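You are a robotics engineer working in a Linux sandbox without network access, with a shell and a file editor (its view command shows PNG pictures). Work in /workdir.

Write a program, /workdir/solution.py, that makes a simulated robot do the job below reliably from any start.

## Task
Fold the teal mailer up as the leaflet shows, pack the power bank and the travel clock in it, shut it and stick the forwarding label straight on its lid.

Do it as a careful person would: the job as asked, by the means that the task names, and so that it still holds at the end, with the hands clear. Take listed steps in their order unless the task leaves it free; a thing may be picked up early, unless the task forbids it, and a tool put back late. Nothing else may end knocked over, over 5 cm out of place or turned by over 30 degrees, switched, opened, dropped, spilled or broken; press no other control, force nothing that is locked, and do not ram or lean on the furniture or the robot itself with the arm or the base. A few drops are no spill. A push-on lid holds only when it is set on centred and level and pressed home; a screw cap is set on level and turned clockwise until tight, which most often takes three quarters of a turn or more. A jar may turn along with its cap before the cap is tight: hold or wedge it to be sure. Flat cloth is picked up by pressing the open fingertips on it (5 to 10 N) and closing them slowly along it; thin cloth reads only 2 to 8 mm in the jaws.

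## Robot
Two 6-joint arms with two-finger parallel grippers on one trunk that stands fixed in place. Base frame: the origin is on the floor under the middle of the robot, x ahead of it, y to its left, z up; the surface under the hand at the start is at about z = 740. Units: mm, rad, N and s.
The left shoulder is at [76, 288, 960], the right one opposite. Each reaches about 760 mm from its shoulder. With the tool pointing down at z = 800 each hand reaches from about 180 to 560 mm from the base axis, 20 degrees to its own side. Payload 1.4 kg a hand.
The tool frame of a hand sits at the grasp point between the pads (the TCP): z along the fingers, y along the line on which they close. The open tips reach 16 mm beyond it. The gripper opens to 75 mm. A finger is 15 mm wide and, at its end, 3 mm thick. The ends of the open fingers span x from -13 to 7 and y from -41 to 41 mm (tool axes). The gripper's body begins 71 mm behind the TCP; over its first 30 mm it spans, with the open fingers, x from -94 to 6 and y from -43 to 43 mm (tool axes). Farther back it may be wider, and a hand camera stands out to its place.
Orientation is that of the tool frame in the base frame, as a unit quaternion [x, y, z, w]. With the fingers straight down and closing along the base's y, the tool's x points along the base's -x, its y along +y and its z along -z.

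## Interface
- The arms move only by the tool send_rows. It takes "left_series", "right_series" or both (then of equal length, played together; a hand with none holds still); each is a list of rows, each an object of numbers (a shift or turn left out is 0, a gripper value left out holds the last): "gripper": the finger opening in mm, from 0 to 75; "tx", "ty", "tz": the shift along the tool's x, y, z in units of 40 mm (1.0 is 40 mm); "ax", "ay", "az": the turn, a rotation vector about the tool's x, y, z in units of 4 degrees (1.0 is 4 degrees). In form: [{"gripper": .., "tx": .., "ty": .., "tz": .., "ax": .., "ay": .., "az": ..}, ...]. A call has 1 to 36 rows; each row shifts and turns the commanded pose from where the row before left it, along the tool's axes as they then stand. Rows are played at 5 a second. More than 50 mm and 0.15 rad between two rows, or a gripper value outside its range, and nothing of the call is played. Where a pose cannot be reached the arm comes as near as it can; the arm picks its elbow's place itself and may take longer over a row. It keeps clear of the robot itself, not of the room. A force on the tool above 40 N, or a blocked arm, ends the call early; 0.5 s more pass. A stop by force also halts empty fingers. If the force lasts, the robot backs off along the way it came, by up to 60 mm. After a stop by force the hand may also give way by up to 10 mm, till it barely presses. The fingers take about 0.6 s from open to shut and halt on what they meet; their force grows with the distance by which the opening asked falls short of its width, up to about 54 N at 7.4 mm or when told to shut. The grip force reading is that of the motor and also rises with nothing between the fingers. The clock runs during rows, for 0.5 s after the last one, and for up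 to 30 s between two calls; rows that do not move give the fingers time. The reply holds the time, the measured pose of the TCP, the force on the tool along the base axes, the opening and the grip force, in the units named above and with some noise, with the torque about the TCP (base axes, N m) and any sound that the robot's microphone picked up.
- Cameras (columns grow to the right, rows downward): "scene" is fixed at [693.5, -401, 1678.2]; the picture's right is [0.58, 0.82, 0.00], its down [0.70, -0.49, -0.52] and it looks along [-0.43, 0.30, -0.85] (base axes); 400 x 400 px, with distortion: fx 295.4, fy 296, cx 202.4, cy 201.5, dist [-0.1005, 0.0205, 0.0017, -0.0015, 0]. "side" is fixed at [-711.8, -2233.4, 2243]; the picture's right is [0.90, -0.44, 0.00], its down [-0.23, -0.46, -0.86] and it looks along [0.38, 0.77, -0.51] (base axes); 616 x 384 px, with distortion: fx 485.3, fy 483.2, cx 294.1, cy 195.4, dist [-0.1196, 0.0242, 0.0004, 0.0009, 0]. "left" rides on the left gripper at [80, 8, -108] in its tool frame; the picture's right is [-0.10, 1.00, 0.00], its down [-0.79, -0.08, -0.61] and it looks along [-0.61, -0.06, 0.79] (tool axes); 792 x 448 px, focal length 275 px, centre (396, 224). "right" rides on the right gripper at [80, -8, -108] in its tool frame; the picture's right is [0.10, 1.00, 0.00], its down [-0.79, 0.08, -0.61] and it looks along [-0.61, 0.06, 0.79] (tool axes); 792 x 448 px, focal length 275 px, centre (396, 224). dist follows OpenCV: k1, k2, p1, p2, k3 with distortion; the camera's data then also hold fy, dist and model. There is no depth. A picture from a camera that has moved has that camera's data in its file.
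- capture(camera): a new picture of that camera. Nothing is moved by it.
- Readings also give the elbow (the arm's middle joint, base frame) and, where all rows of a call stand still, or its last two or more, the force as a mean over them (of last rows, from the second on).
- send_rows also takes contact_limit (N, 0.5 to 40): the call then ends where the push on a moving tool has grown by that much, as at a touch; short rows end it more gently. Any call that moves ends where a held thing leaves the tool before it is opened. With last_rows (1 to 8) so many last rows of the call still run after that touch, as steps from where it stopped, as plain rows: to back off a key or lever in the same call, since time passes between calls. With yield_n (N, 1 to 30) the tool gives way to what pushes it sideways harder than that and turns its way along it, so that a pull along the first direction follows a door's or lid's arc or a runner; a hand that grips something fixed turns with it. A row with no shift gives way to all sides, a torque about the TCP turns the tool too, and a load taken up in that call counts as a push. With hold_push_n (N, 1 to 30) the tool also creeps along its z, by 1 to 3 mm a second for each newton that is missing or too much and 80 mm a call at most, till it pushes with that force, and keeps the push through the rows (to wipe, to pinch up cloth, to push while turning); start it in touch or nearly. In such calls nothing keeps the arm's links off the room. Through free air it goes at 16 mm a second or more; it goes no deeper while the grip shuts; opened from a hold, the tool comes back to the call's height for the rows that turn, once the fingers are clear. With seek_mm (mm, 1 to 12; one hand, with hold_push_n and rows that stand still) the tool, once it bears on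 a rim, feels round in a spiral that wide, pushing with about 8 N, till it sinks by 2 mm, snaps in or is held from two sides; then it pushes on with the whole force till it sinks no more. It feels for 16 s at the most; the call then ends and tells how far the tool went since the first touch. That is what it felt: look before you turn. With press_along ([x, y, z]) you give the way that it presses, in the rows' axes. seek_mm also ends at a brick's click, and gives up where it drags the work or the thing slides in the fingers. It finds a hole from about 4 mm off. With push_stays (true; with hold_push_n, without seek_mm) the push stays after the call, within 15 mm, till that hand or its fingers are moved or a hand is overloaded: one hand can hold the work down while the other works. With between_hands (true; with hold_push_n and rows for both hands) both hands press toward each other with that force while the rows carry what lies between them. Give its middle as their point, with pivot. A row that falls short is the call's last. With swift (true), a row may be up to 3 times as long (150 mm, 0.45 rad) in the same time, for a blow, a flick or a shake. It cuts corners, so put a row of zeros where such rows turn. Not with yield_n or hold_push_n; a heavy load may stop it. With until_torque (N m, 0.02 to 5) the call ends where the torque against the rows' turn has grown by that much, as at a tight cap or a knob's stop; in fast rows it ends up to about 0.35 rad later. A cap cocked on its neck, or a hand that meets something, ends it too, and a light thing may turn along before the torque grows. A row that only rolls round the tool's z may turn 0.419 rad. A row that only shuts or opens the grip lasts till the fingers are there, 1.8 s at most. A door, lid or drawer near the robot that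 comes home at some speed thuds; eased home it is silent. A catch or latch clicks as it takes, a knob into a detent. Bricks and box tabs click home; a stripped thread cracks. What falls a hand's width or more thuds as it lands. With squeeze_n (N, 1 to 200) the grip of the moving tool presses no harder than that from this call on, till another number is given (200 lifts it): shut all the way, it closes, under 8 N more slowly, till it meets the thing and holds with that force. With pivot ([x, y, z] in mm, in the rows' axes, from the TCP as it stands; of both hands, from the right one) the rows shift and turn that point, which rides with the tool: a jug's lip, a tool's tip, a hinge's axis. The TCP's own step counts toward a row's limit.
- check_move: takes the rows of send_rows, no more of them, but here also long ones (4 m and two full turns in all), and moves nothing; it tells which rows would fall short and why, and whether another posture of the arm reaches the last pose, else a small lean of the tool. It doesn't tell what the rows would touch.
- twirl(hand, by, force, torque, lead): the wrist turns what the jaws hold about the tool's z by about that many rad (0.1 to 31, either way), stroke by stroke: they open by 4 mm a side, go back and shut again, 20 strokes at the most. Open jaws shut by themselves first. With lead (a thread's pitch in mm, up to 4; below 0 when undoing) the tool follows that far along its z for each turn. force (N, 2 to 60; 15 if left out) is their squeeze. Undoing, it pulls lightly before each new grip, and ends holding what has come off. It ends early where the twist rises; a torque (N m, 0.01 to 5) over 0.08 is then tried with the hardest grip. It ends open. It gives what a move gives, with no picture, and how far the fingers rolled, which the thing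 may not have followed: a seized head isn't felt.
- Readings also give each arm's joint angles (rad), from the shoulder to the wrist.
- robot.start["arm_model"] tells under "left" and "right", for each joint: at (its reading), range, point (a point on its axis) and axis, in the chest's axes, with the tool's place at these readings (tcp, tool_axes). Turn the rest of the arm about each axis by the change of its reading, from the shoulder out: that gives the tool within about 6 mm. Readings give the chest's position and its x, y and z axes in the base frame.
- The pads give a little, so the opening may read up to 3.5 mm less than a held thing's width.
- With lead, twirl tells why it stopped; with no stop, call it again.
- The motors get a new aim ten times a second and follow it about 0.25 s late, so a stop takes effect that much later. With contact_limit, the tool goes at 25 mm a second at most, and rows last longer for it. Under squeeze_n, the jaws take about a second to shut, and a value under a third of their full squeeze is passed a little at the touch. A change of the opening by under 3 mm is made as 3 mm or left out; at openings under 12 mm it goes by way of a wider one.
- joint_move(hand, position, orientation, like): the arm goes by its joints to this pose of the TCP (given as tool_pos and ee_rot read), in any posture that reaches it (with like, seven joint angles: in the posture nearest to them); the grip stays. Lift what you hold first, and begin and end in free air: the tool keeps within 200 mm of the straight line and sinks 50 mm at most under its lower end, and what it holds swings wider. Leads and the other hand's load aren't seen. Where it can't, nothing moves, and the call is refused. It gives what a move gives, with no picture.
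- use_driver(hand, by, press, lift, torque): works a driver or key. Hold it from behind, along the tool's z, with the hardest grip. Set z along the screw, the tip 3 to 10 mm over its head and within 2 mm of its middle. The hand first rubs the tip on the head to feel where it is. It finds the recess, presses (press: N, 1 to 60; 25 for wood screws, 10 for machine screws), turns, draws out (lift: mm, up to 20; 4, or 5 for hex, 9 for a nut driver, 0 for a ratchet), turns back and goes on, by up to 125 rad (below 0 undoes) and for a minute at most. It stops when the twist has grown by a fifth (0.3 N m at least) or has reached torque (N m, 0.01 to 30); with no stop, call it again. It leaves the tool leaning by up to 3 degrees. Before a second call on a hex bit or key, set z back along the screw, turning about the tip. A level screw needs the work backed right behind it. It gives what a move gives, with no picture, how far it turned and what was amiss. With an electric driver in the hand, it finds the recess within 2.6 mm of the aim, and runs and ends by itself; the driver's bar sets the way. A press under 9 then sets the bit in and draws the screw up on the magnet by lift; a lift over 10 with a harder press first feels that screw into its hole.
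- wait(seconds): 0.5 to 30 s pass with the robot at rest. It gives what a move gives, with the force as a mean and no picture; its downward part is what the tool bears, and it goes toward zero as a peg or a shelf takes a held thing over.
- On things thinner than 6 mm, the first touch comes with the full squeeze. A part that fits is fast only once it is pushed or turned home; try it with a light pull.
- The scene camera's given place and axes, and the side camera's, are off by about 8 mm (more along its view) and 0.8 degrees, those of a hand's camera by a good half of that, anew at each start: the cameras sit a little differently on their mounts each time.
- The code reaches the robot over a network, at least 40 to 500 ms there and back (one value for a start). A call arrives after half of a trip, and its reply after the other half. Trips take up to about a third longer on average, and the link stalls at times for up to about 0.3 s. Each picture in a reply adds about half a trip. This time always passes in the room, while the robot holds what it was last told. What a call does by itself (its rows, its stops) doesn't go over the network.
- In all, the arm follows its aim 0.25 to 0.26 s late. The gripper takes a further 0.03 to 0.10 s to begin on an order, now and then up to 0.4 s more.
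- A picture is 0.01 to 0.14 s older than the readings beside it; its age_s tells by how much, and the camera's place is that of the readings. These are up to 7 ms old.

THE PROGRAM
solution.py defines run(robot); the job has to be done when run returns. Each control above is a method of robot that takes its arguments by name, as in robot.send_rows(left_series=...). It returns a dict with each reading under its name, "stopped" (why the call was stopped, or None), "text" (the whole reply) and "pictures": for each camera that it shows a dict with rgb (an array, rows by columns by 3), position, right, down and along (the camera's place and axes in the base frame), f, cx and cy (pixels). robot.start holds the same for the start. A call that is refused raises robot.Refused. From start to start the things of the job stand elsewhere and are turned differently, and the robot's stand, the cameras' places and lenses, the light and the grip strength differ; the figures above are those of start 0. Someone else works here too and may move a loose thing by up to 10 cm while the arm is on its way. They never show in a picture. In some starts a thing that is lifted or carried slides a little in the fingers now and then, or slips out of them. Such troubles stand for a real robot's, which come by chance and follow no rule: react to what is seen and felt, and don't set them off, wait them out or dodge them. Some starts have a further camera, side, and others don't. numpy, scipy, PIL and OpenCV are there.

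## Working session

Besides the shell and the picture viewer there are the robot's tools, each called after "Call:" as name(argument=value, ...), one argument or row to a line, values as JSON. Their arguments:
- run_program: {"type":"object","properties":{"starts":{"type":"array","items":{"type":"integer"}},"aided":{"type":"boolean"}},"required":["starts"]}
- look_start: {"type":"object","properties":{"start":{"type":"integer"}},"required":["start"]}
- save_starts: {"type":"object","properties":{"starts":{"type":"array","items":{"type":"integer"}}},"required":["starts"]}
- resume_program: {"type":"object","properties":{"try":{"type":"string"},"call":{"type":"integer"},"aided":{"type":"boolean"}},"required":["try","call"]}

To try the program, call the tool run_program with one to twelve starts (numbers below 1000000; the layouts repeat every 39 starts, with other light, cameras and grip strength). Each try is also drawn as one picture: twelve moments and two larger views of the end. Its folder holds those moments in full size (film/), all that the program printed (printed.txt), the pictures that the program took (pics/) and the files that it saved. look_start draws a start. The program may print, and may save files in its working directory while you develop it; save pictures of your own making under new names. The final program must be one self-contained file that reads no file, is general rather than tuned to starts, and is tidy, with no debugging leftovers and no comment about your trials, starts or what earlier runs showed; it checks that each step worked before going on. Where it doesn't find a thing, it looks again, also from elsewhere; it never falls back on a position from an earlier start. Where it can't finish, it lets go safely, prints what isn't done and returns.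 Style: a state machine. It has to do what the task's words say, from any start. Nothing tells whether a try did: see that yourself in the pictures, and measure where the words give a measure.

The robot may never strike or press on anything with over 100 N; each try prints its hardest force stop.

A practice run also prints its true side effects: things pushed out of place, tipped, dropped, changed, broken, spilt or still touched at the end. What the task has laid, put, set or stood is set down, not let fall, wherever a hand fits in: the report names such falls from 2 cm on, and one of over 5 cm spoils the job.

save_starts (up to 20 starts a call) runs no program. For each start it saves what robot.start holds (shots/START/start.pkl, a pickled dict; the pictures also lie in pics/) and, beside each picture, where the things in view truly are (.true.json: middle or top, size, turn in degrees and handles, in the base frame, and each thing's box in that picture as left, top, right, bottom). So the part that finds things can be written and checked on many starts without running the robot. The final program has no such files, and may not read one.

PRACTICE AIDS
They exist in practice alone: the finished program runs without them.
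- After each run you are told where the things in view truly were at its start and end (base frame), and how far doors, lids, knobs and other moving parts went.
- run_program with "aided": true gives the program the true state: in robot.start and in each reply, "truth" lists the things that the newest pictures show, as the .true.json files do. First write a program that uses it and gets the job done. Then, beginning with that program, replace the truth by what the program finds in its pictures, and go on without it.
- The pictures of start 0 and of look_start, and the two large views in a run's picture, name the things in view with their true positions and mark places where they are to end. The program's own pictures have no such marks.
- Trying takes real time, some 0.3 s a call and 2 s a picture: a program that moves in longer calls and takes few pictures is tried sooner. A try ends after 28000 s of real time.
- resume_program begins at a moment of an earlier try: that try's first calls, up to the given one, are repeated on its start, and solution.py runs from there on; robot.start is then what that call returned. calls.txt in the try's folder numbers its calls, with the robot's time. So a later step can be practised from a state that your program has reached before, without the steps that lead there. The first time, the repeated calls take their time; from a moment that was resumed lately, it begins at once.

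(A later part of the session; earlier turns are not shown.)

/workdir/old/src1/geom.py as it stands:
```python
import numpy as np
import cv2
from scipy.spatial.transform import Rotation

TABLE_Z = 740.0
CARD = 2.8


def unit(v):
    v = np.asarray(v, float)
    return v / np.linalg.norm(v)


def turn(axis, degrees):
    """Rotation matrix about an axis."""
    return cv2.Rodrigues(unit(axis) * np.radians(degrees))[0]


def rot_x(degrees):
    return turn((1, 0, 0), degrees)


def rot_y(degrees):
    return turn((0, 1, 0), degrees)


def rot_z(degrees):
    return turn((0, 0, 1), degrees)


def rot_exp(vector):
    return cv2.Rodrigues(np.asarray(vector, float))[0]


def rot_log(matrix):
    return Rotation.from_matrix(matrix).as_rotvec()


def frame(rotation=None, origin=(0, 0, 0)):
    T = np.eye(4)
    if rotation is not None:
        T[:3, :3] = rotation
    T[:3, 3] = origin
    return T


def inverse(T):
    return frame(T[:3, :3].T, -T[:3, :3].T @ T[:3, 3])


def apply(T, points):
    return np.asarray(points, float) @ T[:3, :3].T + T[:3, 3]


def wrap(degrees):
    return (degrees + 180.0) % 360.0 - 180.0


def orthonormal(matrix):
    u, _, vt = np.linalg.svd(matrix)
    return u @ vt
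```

```bash
cd /workdir; cat PARTS; wc -l src/*.py exp.py; cat build.sh; cat exp.py
```

```text
geom kin model edges estimate body motion plan strokes
   54 src/body.py
  244 src/dev.py
   66 src/edges.py
  193 src/estimate.py
  139 src/geom.py
  141 src/kin.py
  105 src/lab.py
   39 src/lab2.py
  143 src/model.py
  158 src/motion.py
  174 src/plan.py
  219 src/strokes.py
   38 exp.py
 1713 total
#!/bin/bash
# usage: build.sh [extra parts in src/]; PARTS + dev + extras + exp.py
cd /workdir; for p in $(cat PARTS) dev "$@"; do cat src/$p.py; done > solution.py; cat exp.py >> solution.py
def pokes(ear):
    al = 1 if ear in ('back_earR', 'front_earL') else -1
    return [Family(poke_stroke(ear, 40, 2.2, 156), up=(1, -1), along=[al * 90], lean=(20, 32, 45, 58), twist=range(0, 360, 30), first=(-35, -20, -5), last=(15, 30, 45))]
CL = [Family(clamp_stroke('front'), side=(1, -1), lean=(-15, 0, 15, 30), along=(-40, -20, 0, 20, 40))]

def low(ear, end=152):
    al = 1 if ear in ('back_earR', 'front_earL') else -1
    return [Family(poke_stroke(ear, 40, 2.2, end, .5), up=[al], along=[al * 76, al * 82], lean=(35, 45, 55), twist=range(0, 360, 30), first=(-20, -5, 10), last=(15, 30))]

def fixed(st): return [Family(st.family.build, **{k: list(v) for k, v in st.values.items()})]

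def roll(L, end, hold, nudge=True):
    s = 1 if end == 'R' else -1; name = 'outer' + end
    sh = L.belief.shape.copy(); L.belief.expect('back', 88, 1)
    w, h = L.pair([Family(roll_stroke(end), side=(1, -1), lean=(10, 20, 30), along=(-15, 0, 15), first=[35])], hold)
    L.belief.expect('back', sh[2], 1); L.clamp(h); L.shift(press=5); L.upright(89, 5)
    if nudge: L.nudge(L.choose(Family(nudge_stroke(end, upright=104), lean=(20, 35, 50, 60), slope=(50, 65, 80, 90), twist=range(0, 360, 30)), hands=[w.hand]))
    L.tilt(s, 8)
    near = w.legs['near']; L.travel(w.hand, L.belief.box() @ near.poses[0], 4); L.leg(w, 'near', part=slice(1, 2), rest=1)
    L.rig.move(w.hand, L.belief.box() @ near.poses[1] @ frame(None, (0, 0, 30)), step=6, rest=2)
    L.shift(press=7); L.leg(w, 'up', part=slice(0, 5), step=8); L.probe('up', w, name); L.look(w.hand, 3, 1); L.extra['roll'] = w.values; L.save('up' + end)
    L.leg(w, 'up', part=slice(5, 8), step=8); L.probe('up', w, name)
    offset = L.follow(w, 'over', name); L.save('over' + end)
    for i in range(3): L.leg(w, 'down', part=slice(i, i + 1), step=5, rest=1); L.probe('down', w, name)
    L.leg(w, 'shut', step=4, rest=2); L.probe('shut', w, name)
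    L.rig.grip(w.hand, 0, squeeze_n=20, rest=4); L.probe('shut', w, name)
    L.rig.grip(w.hand, 30, squeeze_n=200); L.probe('open', w, name); L.leg(w, 'leave'); L.look(w.hand, 2, .5); L.state('rolled'); L.home(w.hand)
    L.unclamp(); L.home(h.hand); L.sync(h.hand); L.state('free'); L.save('rolled' + end)

def trial(robot):
    L = Lab(robot, '/workdir/runs/062_start34/ck_overR.pkl'); name = 'outerR'
    fam = Family(roll_stroke('R'), **{k: list(v) for k, v in L.extra['roll'].items()}); w = Stroke(fam, 0, 'right', L.belief.shape)
    L.leg(w, 'down', step=5); L.leg(w, 'shut', step=4, rest=2); L.probe('shut', w, name)
    for f in (30, 200):
        L.rig.grip(w.hand, 0, squeeze_n=f, rest=4); L.probe(f'shut {f}', w, name)
    L.save('pinched')
    L.rig.grip(w.hand, 30, squeeze_n=200); L.probe('open', w, name); L.leg(w, 'leave'); L.look(w.hand, 2, .5); L.state('rolled'); L.home(w.hand)
    L.unclamp(); L.home('left'); L.sync('left'); L.state('free'); L.save('rolledR')
```

```bash
cd /workdir; cat src/geom.py src/kin.py src/model.py
```

```text
import itertools
import re

import cv2
import numpy as np
from scipy.sparse import csgraph, csr_matrix
from scipy.spatial.transform import Rotation

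TABLE_Z = 740.0
CARD = 2.8
HANDS = ('left', 'right')
SIDE = {'left': 1, 'right': -1}
OTHER = {'left': 'right', 'right': 'left'}
X, Y, UP = np.eye(3)


class Setback(Exception):
    """A step did not come out as it should."""


# ---------------------------------------------------------------- frames (4 x 4, singly or stacked)

def unit(v):
    v = np.asarray(v, float)
    return v / np.linalg.norm(v, axis=-1, keepdims=True)


def cross(a, b):
    a, b = np.asarray(a, float), np.asarray(b, float)
    return a[..., [1, 2, 0]] * b[..., [2, 0, 1]] - a[..., [2, 0, 1]] * b[..., [1, 2, 0]]


def turn(axis, degrees):
    """Rotation matrices about axes."""
    skew = cross(np.eye(3), unit(axis)[..., None, :])
    angle = np.radians(degrees)[..., None, None]
    return np.eye(3) + np.sin(angle) * skew + (1 - np.cos(angle)) * (skew @ skew)


def rot_x(degrees):
    return turn(X, degrees)


def rot_y(degrees):
    return turn(Y, degrees)


def rot_z(degrees):
    return turn(UP, degrees)


def rot_exp(vector):
    return cv2.Rodrigues(np.asarray(vector, float))[0]


def rot_log(matrix):
    return Rotation.from_matrix(matrix).as_rotvec()


def frame(rotation=None, origin=(0, 0, 0)):
    rotation, origin = np.eye(3) if rotation is None else rotation, np.asarray(origin, float)
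    T = np.zeros(np.broadcast_shapes(rotation.shape[:-2], origin.shape[:-1]) + (4, 4))
    T[..., :3, :3], T[..., :3, 3], T[..., 3, 3] = rotation, origin, 1
    return T


def rotate(R, vectors):
    return (R @ np.asarray(vectors, float)[..., None])[..., 0]


def inverse(T):
    R = np.swapaxes(T[..., :3, :3], -1, -2)
    return frame(R, -rotate(R, T[..., :3, 3]))


def apply(T, points):
    if T.ndim == 2:
        return np.asarray(points, float) @ T[:3, :3].T + T[:3, 3]
    return rotate(T[..., :3, :3], points) + T[..., :3, 3]


def placed(R, place, point):
    """The frame with axes R that has its own point at a given place."""
    return frame(R, np.asarray(place, float) - rotate(R, point))


def pointing(along, camera_side):
    """Tool axes with the fingers along one direction and the camera toward another."""
    z = unit(along)
    y = unit(cross(z, camera_side))
    return np.stack(np.broadcast_arrays(cross(y, z), y, z), -1)


def vectors(x, y, z):
    return np.stack(np.broadcast_arrays(x, y, z), -1).astype(float)


def sin(degrees):
    return np.sin(np.radians(degrees))


def cos(degrees):
    return np.cos(np.radians(degrees))


def heading(vector):
    return np.degrees(np.arctan2(vector[..., 1], vector[..., 0]))


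def wrap(degrees):
    return (degrees + 180.0) % 360.0 - 180.0


def orthonormal(matrix):
    u, _, vt = np.linalg.svd(matrix)
    return u @ vt


def blend(A, B, t, point=(0, 0, 0)):
    """A frame part way from A to B; the given tool point goes in a straight line."""
    R = A[:3, :3] @ rot_exp(t * rot_log(A[:3, :3].T @ B[:3, :3]))
    return placed(R, (1 - t) * apply(A, point) + t * apply(B, point), point)


def apart(A, B, point=(0, 0, 0)):
    """Distance (mm) and angle (degrees) between two frames."""
    angle = np.degrees(np.linalg.norm(rot_log(A[:3, :3].T @ B[:3, :3])))
    return np.linalg.norm(apply(A, point) - apply(B, point)), angle


def densify(start, goals, step, angle=5.0, point=(0, 0, 0)):
    """Frames, one a row, that lead from start through the goals."""
    path = []
    for goal in goals:
        distance, twist = apart(start, goal, point)
        count = max(1, int(np.ceil(max(distance / step, twist / angle) - 1e-6)))
        path += [blend(start, goal, (i + 1) / count, point) for i in range(count)]
        start = goal


# ---------------------------------------------------------------- arm kinematics

JOINTS = [0, 1, 3, 4, 5, 6]
DOWN = np.diag([-1.0, 1.0, -1.0])
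WRIST = np.array([-43.9, 0.0, -166.0])


class Chain:
    """The nominal chain of one arm, as the motors' readings describe it."""
    SHOULDER, UPPER, FOREARM, CROOK, KNUCKLE = 20.0, 264.0, 244.9, 60.0, 74.1

    def __init__(self, model, chest, side):
        self.side = side
        self.at = np.array(model['at'])[JOINTS]
        self.limits = np.array(model['range'])[JOINTS]
        self.points = apply(chest, np.array(model['point'])[JOINTS])
        self.axes = unit(np.array(model['axis'])[JOINTS] @ chest[:3, :3].T)
        self.tool = chest @ frame(orthonormal(np.array(model['tool_axes']).T), model['tcp'])
        self.foot = np.r_[self.points[0, :2], self.points[1, 2]]

    def forward(self, q):
        """Tool frame, joint points and joint axes."""
        turns = turn(self.axes, np.degrees(q - self.at))
        R, t = np.eye(3), np.zeros(3)
        points, axes = np.empty((2,) + q.shape + (3,))
        for i in range(6):
            points[..., i, :], axes[..., i, :] = R @ self.points[i] + t, R @ self.axes[i]
            R = R @ turns[..., i, :, :]
            t = points[..., i, :] - R @ self.points[i]
        return frame(R, t) @ self.tool, points, axes

    def guess(self, goal):
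        """Joint angles for tool frames in closed form, and how far the arm could still stretch (mm)."""
        x, z = goal[..., :3, 0], goal[..., :3, 2]
        wrist = apply(goal, WRIST) - self.foot
        swing = heading(wrist)
        radial, lateral = vectors(cos(swing), sin(swing), 0), vectors(-sin(swing), cos(swing), 0)
        pitch = np.arctan2((z * radial).sum(-1), z[..., 2]) % (2 * np.pi)
        tilt = np.arcsin(np.clip((z * lateral).sum(-1), -1, 1))
        out = (wrist * radial).sum(-1) - self.SHOULDER - self.KNUCKLE * np.sin(pitch)
        up = wrist[..., 2] - self.KNUCKLE * np.cos(pitch)
        span, lower = np.hypot(out, up), np.hypot(self.FOREARM, self.CROOK)
        elbow = np.arccos(np.clip((span ** 2 - self.UPPER ** 2 - lower ** 2) / (2 * self.UPPER * lower), -1, 1))
        shoulder = np.arctan2(out, up) - np.arctan2(lower * np.sin(elbow), self.UPPER + lower * np.cos(elbow))
        elbow = elbow + np.arctan2(self.CROOK, self.FOREARM)
        unrolled = np.cos(pitch)[..., None] * radial - np.sin(pitch)[..., None] * UP
        roll = np.arctan2((cross(unrolled, x) * z).sum(-1), (unrolled * x).sum(-1))
        q = [-self.side * np.radians(swing), shoulder, elbow, pitch - shoulder - elbow,
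             np.pi / 2 + self.side * tilt, -self.side * roll]
        return np.stack(q, -1), self.UPPER + lower - span

    def refine(self, goal, q):
        """Joint angles for tool frames, from angles that are nearly right."""
        for _ in range(3):
            T, points, axes = self.forward(q)
            twist = cross(np.swapaxes(T[..., :3, :3], -1, -2), np.swapaxes(goal[..., :3, :3], -1, -2)).sum(-2) / 2
            error = np.concatenate([goal[..., :3, 3] - T[..., :3, 3], 200 * twist], -1)
            J = np.concatenate([cross(axes, T[..., None, :3, 3] - points), 200 * axes], -1)
            q = q + np.linalg.solve(J @ np.swapaxes(J, -1, -2) + 20 * np.eye(6), J @ error[..., None])[..., 0]
        return q


def camera_mount(side):
    """The hand camera's nominal frame in the tool frame; side is +1 for the left hand."""
    axes = [[-0.0975 * side, 0.9952, 0], [-0.7867, -0.077 * side, -0.6125], [-0.6095, -0.06 * side, 0.7905]]
    return frame(orthonormal(np.array(axes).T), [80, 7.9 * side, -107.8])


class ArmModel:
    """Where the tool and its camera truly are, given the motors' angles and the arm's error terms.

    The terms: base shift and tilt (6), joint zeros (6), sag per unit load (6), play (6), camera mount (6).
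    """
    SIZE = 30
    MEAN = np.r_[0, 0, -2, 0, -0.5, 0, np.zeros(6), 0, 0.03, 0.21, 0.46, 0.45, 0,
                 -0.17, -0.06, -0.02, 0, -0.08, -0.02, np.zeros(6)]
    SPREAD = np.r_[3, 3, 5, 0.6, 0.6, 0.3, 2.5, 1.5, 1.5, 3, 2, 2, 0.01, 0.05, 0.1, 0.25, 0.25, 0.01,
                   np.full(6, 0.06), 4, 4, 9, 0.5, 0.5, 0.5]
    MASSES = np.triu(np.tile([1.3, 1.0, 0.45, 0.4, 0.7], (6, 1)), -1)
    STIFFNESS = np.array([55, 70, 70, 22, 12, 12.0])
    SHUNNED = np.array([0, 0, 0, 0, 6, 0])

    def __init__(self, chain):
        self.chain = chain
        self.mount = camera_mount(chain.side)
        self.terms = self.MEAN.copy()

    def load(self, q):
        """Gravity's torque on each joint (N m), from rough link masses."""
        T, points, axes = self.chain.forward(q)
        hand = apply(T, (-40, 0, -100))[..., None, :]
        centres = np.concatenate([(points[..., 1:5, :] + points[..., 2:6, :]) / 2, hand], -2)
        lever = self.MASSES @ centres - self.MASSES.sum(1)[:, None] * points
        return 0.00981 * cross(lever, axes)[..., 2] - (0, 8, 5, 0, 0, 0)

    def base(self, terms):
        return placed(rot_exp(np.radians(terms[3:6])), self.chain.points[0] + terms[:3], self.chain.points[0])

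    def bend(self, terms, load, lean):
        return np.radians(terms[6:12] + terms[12:18] * load + terms[18:24] * lean)

    def links(self, q, lean=0.0):
        """The true tool frame, joint points and joint axes."""
        base = self.base(self.terms)
        T, points, axes = self.chain.forward(q + self.bend(self.terms, self.load(q), lean))
        return base @ T, apply(base, points), axes @ base[:3, :3].T

    def true_mount(self, terms):
        return self.mount @ frame(rot_exp(np.radians(terms[27:30])), terms[24:27])

    def camera(self, terms, q, load, lean):
        """The camera's frame, and its shift and turn (base axes) per unit of each term."""
        base = self.base(terms)
        T, points, axes = self.chain.forward(q + self.bend(terms, load, lean))
        C = base @ T @ self.true_mount(terms)
        points, axes = apply(base, points), axes @ base[:3, :3].T

        def turns(about, through):
            return np.radians(np.r_[cross(about, C[:3, 3] - through).T, about.T])
        joints = turns(axes, points)
        return C, np.c_[np.eye(6, 3), turns(np.eye(3), points[0]), joints, joints * load, joints * lean,
                        np.r_[C[:3, :3], np.zeros((3, 3))], turns(C[:3, :3].T, C[:3, 3])]

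    def solve(self, goal, exact=True):
        """Motor angles that bring the tool truly to these frames, and the margin to the arm's limits (degrees)."""
        goal = inverse(self.base(self.terms)) @ goal
        links, stretch = self.chain.guess(goal)
        q = links - self.bend(self.terms, 0.0, 0.0)
        if exact:
            q = self.chain.refine(goal, links) - self.bend(self.terms, self.load(q), 0.0)
        return q, np.minimum(self.spare(q), (stretch - 8) / 2)

    def spare(self, q):
        return (np.degrees(np.minimum(q - self.chain.limits[:, 0], self.chain.limits[:, 1] - q)) - self.SHUNNED).min(-1)

    def strain(self, q, force, point):
        """How far the soft joints must be urged beyond their angles to bear with a force at a tool point."""
        T, points, axes = self.chain.forward(q)
        return rotate(cross(axes, apply(T, point)[..., None, :] - points), force) / 1000 / self.STIFFNESS


# ---------------------------------------------------------------- the mailer's shape
#
# Box frame: origin in the middle of the floor panel, in the card's middle plane; x along the long side
# (+x is the side named R), +y toward the lid, z up. Outlines are given as they lie in the flat blank.

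FLOOR_X, FLOOR_Y = 88.2, 56.5
WALL = 63.0
EAR_X, WING_X = 85.0, 77.0
TOP_X, INNER_X, INNER_END = 151.2, 158.2, 217.0
LID_Y, TUCK_Y, TUCK_END, FRONT_END = 119.5, 229.0, 286.0, 117.3


def arc(x, y, radius, start, end, count):
    return [(x + radius * np.cos(a), y + radius * np.sin(a)) for a in np.radians(np.linspace(start, end, count))]


def mirrored(half):
    return half + [(-x, y) for x, y in half[::-1]]


def blank_panels():
    """name: (parent, point on the crease, crease axis, outline)."""
    panels = {
        'floor': (None, (0, 0), (1, 0), mirrored([(FLOOR_X, -FLOOR_Y), (FLOOR_X, FLOOR_Y)])),
        'front': ('floor', (0, -FLOOR_Y), (-1, 0),
                  mirrored(arc(0, -FRONT_END, 10.5, 67, 0, 3) + [(EAR_X, -FRONT_END), (EAR_X, -FLOOR_Y)])),
        'back': ('floor', (0, FLOOR_Y), (1, 0), mirrored([(EAR_X, FLOOR_Y), (EAR_X, LID_Y)])),
        'lid': ('back', (0, LID_Y), (1, 0), mirrored([(WING_X, LID_Y), (WING_X, TUCK_Y)])),
        'tuck': ('lid', (0, TUCK_Y), (1, 0), mirrored([(72, TUCK_Y)] + arc(50, TUCK_END - 22, 22, 0, 90, 5))),
    }
    ear = [(EAR_X, 59.5), (133, 59.5), (135.6, 62), (135.6, 100.3), (112, 113.9), (EAR_X, 116)]
    wing = [(WING_X, 122.5), (88, 124), (102, 132), (118.5, 149.5), (130, 168), (130, 203), (WING_X, 222)]
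    for side, s in (('R', 1), ('L', -1)):
        def sided(points):
            return [(s * x, y) for x, y in points]
        for name, parent, crease, outline in (
                ('front_ear', 'front', EAR_X, [(x, -y) for x, y in ear]),
                ('back_ear', 'back', EAR_X, ear),
                ('wing', 'lid', WING_X, wing),
                ('outer', 'floor', FLOOR_X, [(FLOOR_X, -57), (TOP_X, -57), (TOP_X, 57), (FLOOR_X, 57)]),
                ('top', 'outer' + side, TOP_X, [(TOP_X, -53.2), (INNER_X, -53.2), (INNER_X, 53.2), (TOP_X, 53.2)]),
                ('inner', 'top' + side, INNER_X, [(INNER_X, -53.2), (INNER_END, -50), (INNER_END, 50), (INNER_X, 53.2)])):
            panels[name + side] = (parent, (s * crease, 0), (0, -s), sided(outline))
    return panels


class Blank:
    """Panels and creases of the mailer. A shape is an array of crease angles in degrees, one a panel."""

    def __init__(self):
        panels = blank_panels()
        self.names = list(panels)
        self.index = {name: i for i, name in enumerate(self.names)}
        self.parent = [self.index.get(p[0], -1) for p in panels.values()]
        self.pivot = np.array([(*p[1], 0) for p in panels.values()], float)
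        self.axis = np.array([(*p[2], 0) for p in panels.values()], float)
        self.outlines = [self.anticlockwise(np.array(p[3], float)) for p in panels.values()]
        self.count = len(self.names)
        self.carries = np.eye(self.count, dtype=bool)
        for i in range(1, self.count):
            self.carries[:, i] |= self.carries[:, self.parent[i]]
        self.chart = np.full((960, 960), -1, np.int8)
        for i, outline in enumerate(self.outlines):
            cv2.fillPoly(self.chart, [np.round(self.to_chart(outline) * 16).astype(np.int32)], i, shift=4)
        self.distances = np.array([self.distance_map(outline) for outline in self.outlines])
        self.sample_edges()

    @staticmethod
    def anticlockwise(outline):
        following = np.roll(outline, -1, 0)
        area = (outline[:, 0] * following[:, 1] - outline[:, 1] * following[:, 0]).sum()
        return outline if area > 0 else outline[::-1]

    @staticmethod
    def distance_map(outline):
        image = np.ones((700, 700), np.uint8)
        cv2.fillPoly(image, [np.round((outline + (350, 280)) * 16).astype(np.int32)], 0, shift=4)
        return cv2.distanceTransform(image, cv2.DIST_L2, 5)

    @staticmethod
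    def to_chart(points):
        return (points + (240, 160)) * 2

    def panel_at(self, points):
        """The panel that holds each point of the flat blank, or -1."""
        cell = np.clip(np.round(self.to_chart(points)), 0, 959).astype(int)
        return self.chart[cell[..., 1], cell[..., 0]]

    def sample_edges(self, spacing=4.0):
        points, along, owner = [], [], []
        for i, outline in enumerate(self.outlines):
            for a, b in zip(outline, np.roll(outline, -1, 0)):
                length = np.linalg.norm(b - a)
                count = int(round(length / spacing)) if length > 7.5 else 0
                for t in (np.arange(count) + 0.5) / max(count, 1):
                    points.append((*(a + (b - a) * t), 0))
                    along.append((*(b - a) / length, 0))
                    owner.append(i)
        self.edge, self.along, self.owner = np.array(points), np.array(along), np.array(owner)
        self.outward = np.c_[self.along[:, 1], -self.along[:, 0], self.along[:, 2]]
        self.neighbour = self.panel_at((self.edge + 0.9 * self.outward)[:, :2])

    def frames(self, shape):
        """For each panel, the transform from flat-blank coordinates to the box frame."""
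        out = placed(turn(self.axis, shape), self.pivot, self.pivot)
        out[..., 0, :, :] = np.eye(4)
        for i in range(1, self.count):
            out[..., i, :, :] = out[..., self.parent[i], :, :] @ out[..., i, :, :]
        return out

    def changed(self, shape, **angles):
        """A shape, or a series of them, with some creases at other angles."""
        out = np.tile(shape, np.broadcast_shapes(*map(np.shape, angles.values())) + (1,))
        for name, angle in angles.items():
            out[..., self.index[name]] = angle
        return out

    def crease(self, name, shape):
        """A panel's crease as a frame: x out along the unfolded panel, z the way it folds."""
        i = self.index[name]
        axes = np.c_[cross(UP, self.axis[i]), -self.axis[i], UP]
        return self.frames(shape)[..., self.parent[i], :, :] @ frame(axes, self.pivot[i])

    def gaps(self, frames, points):
        """Distance from points (.., n, 3) to each panel (.., panel, n)."""
        local = (points[..., None, :, :] - frames[..., None, :3, 3]) @ frames[..., :3, :3]
        cell = np.clip(np.round(local[..., :2] + (350, 280)), 0, 699).astype(int)
        beside = self.distances[np.arange(self.count)[:, None], cell[..., 1], cell[..., 0]]
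        return np.hypot(beside, local[..., 2]) - CARD / 2

    def cast(self, frames, eye, targets):
        """Per panel, the fraction of the way from the eye to each target at which it is hit (inf: missed)."""
        R, t = frames[:, :3, :3], frames[:, :3, 3]
        origin = np.einsum('kji,kj->ki', R, eye - t)
        rays = (targets - eye) @ R
        depth = -origin[:, 2:] / np.where(np.abs(rays[..., 2]) < 1e-6, 1e-6, rays[..., 2])
        hit = self.panel_at(origin[:, None, :2] + depth[..., None] * rays[..., :2])
        return np.where((hit == np.arange(self.count)[:, None]) & (depth > 0), depth, np.inf)


BLANK = Blank()
```

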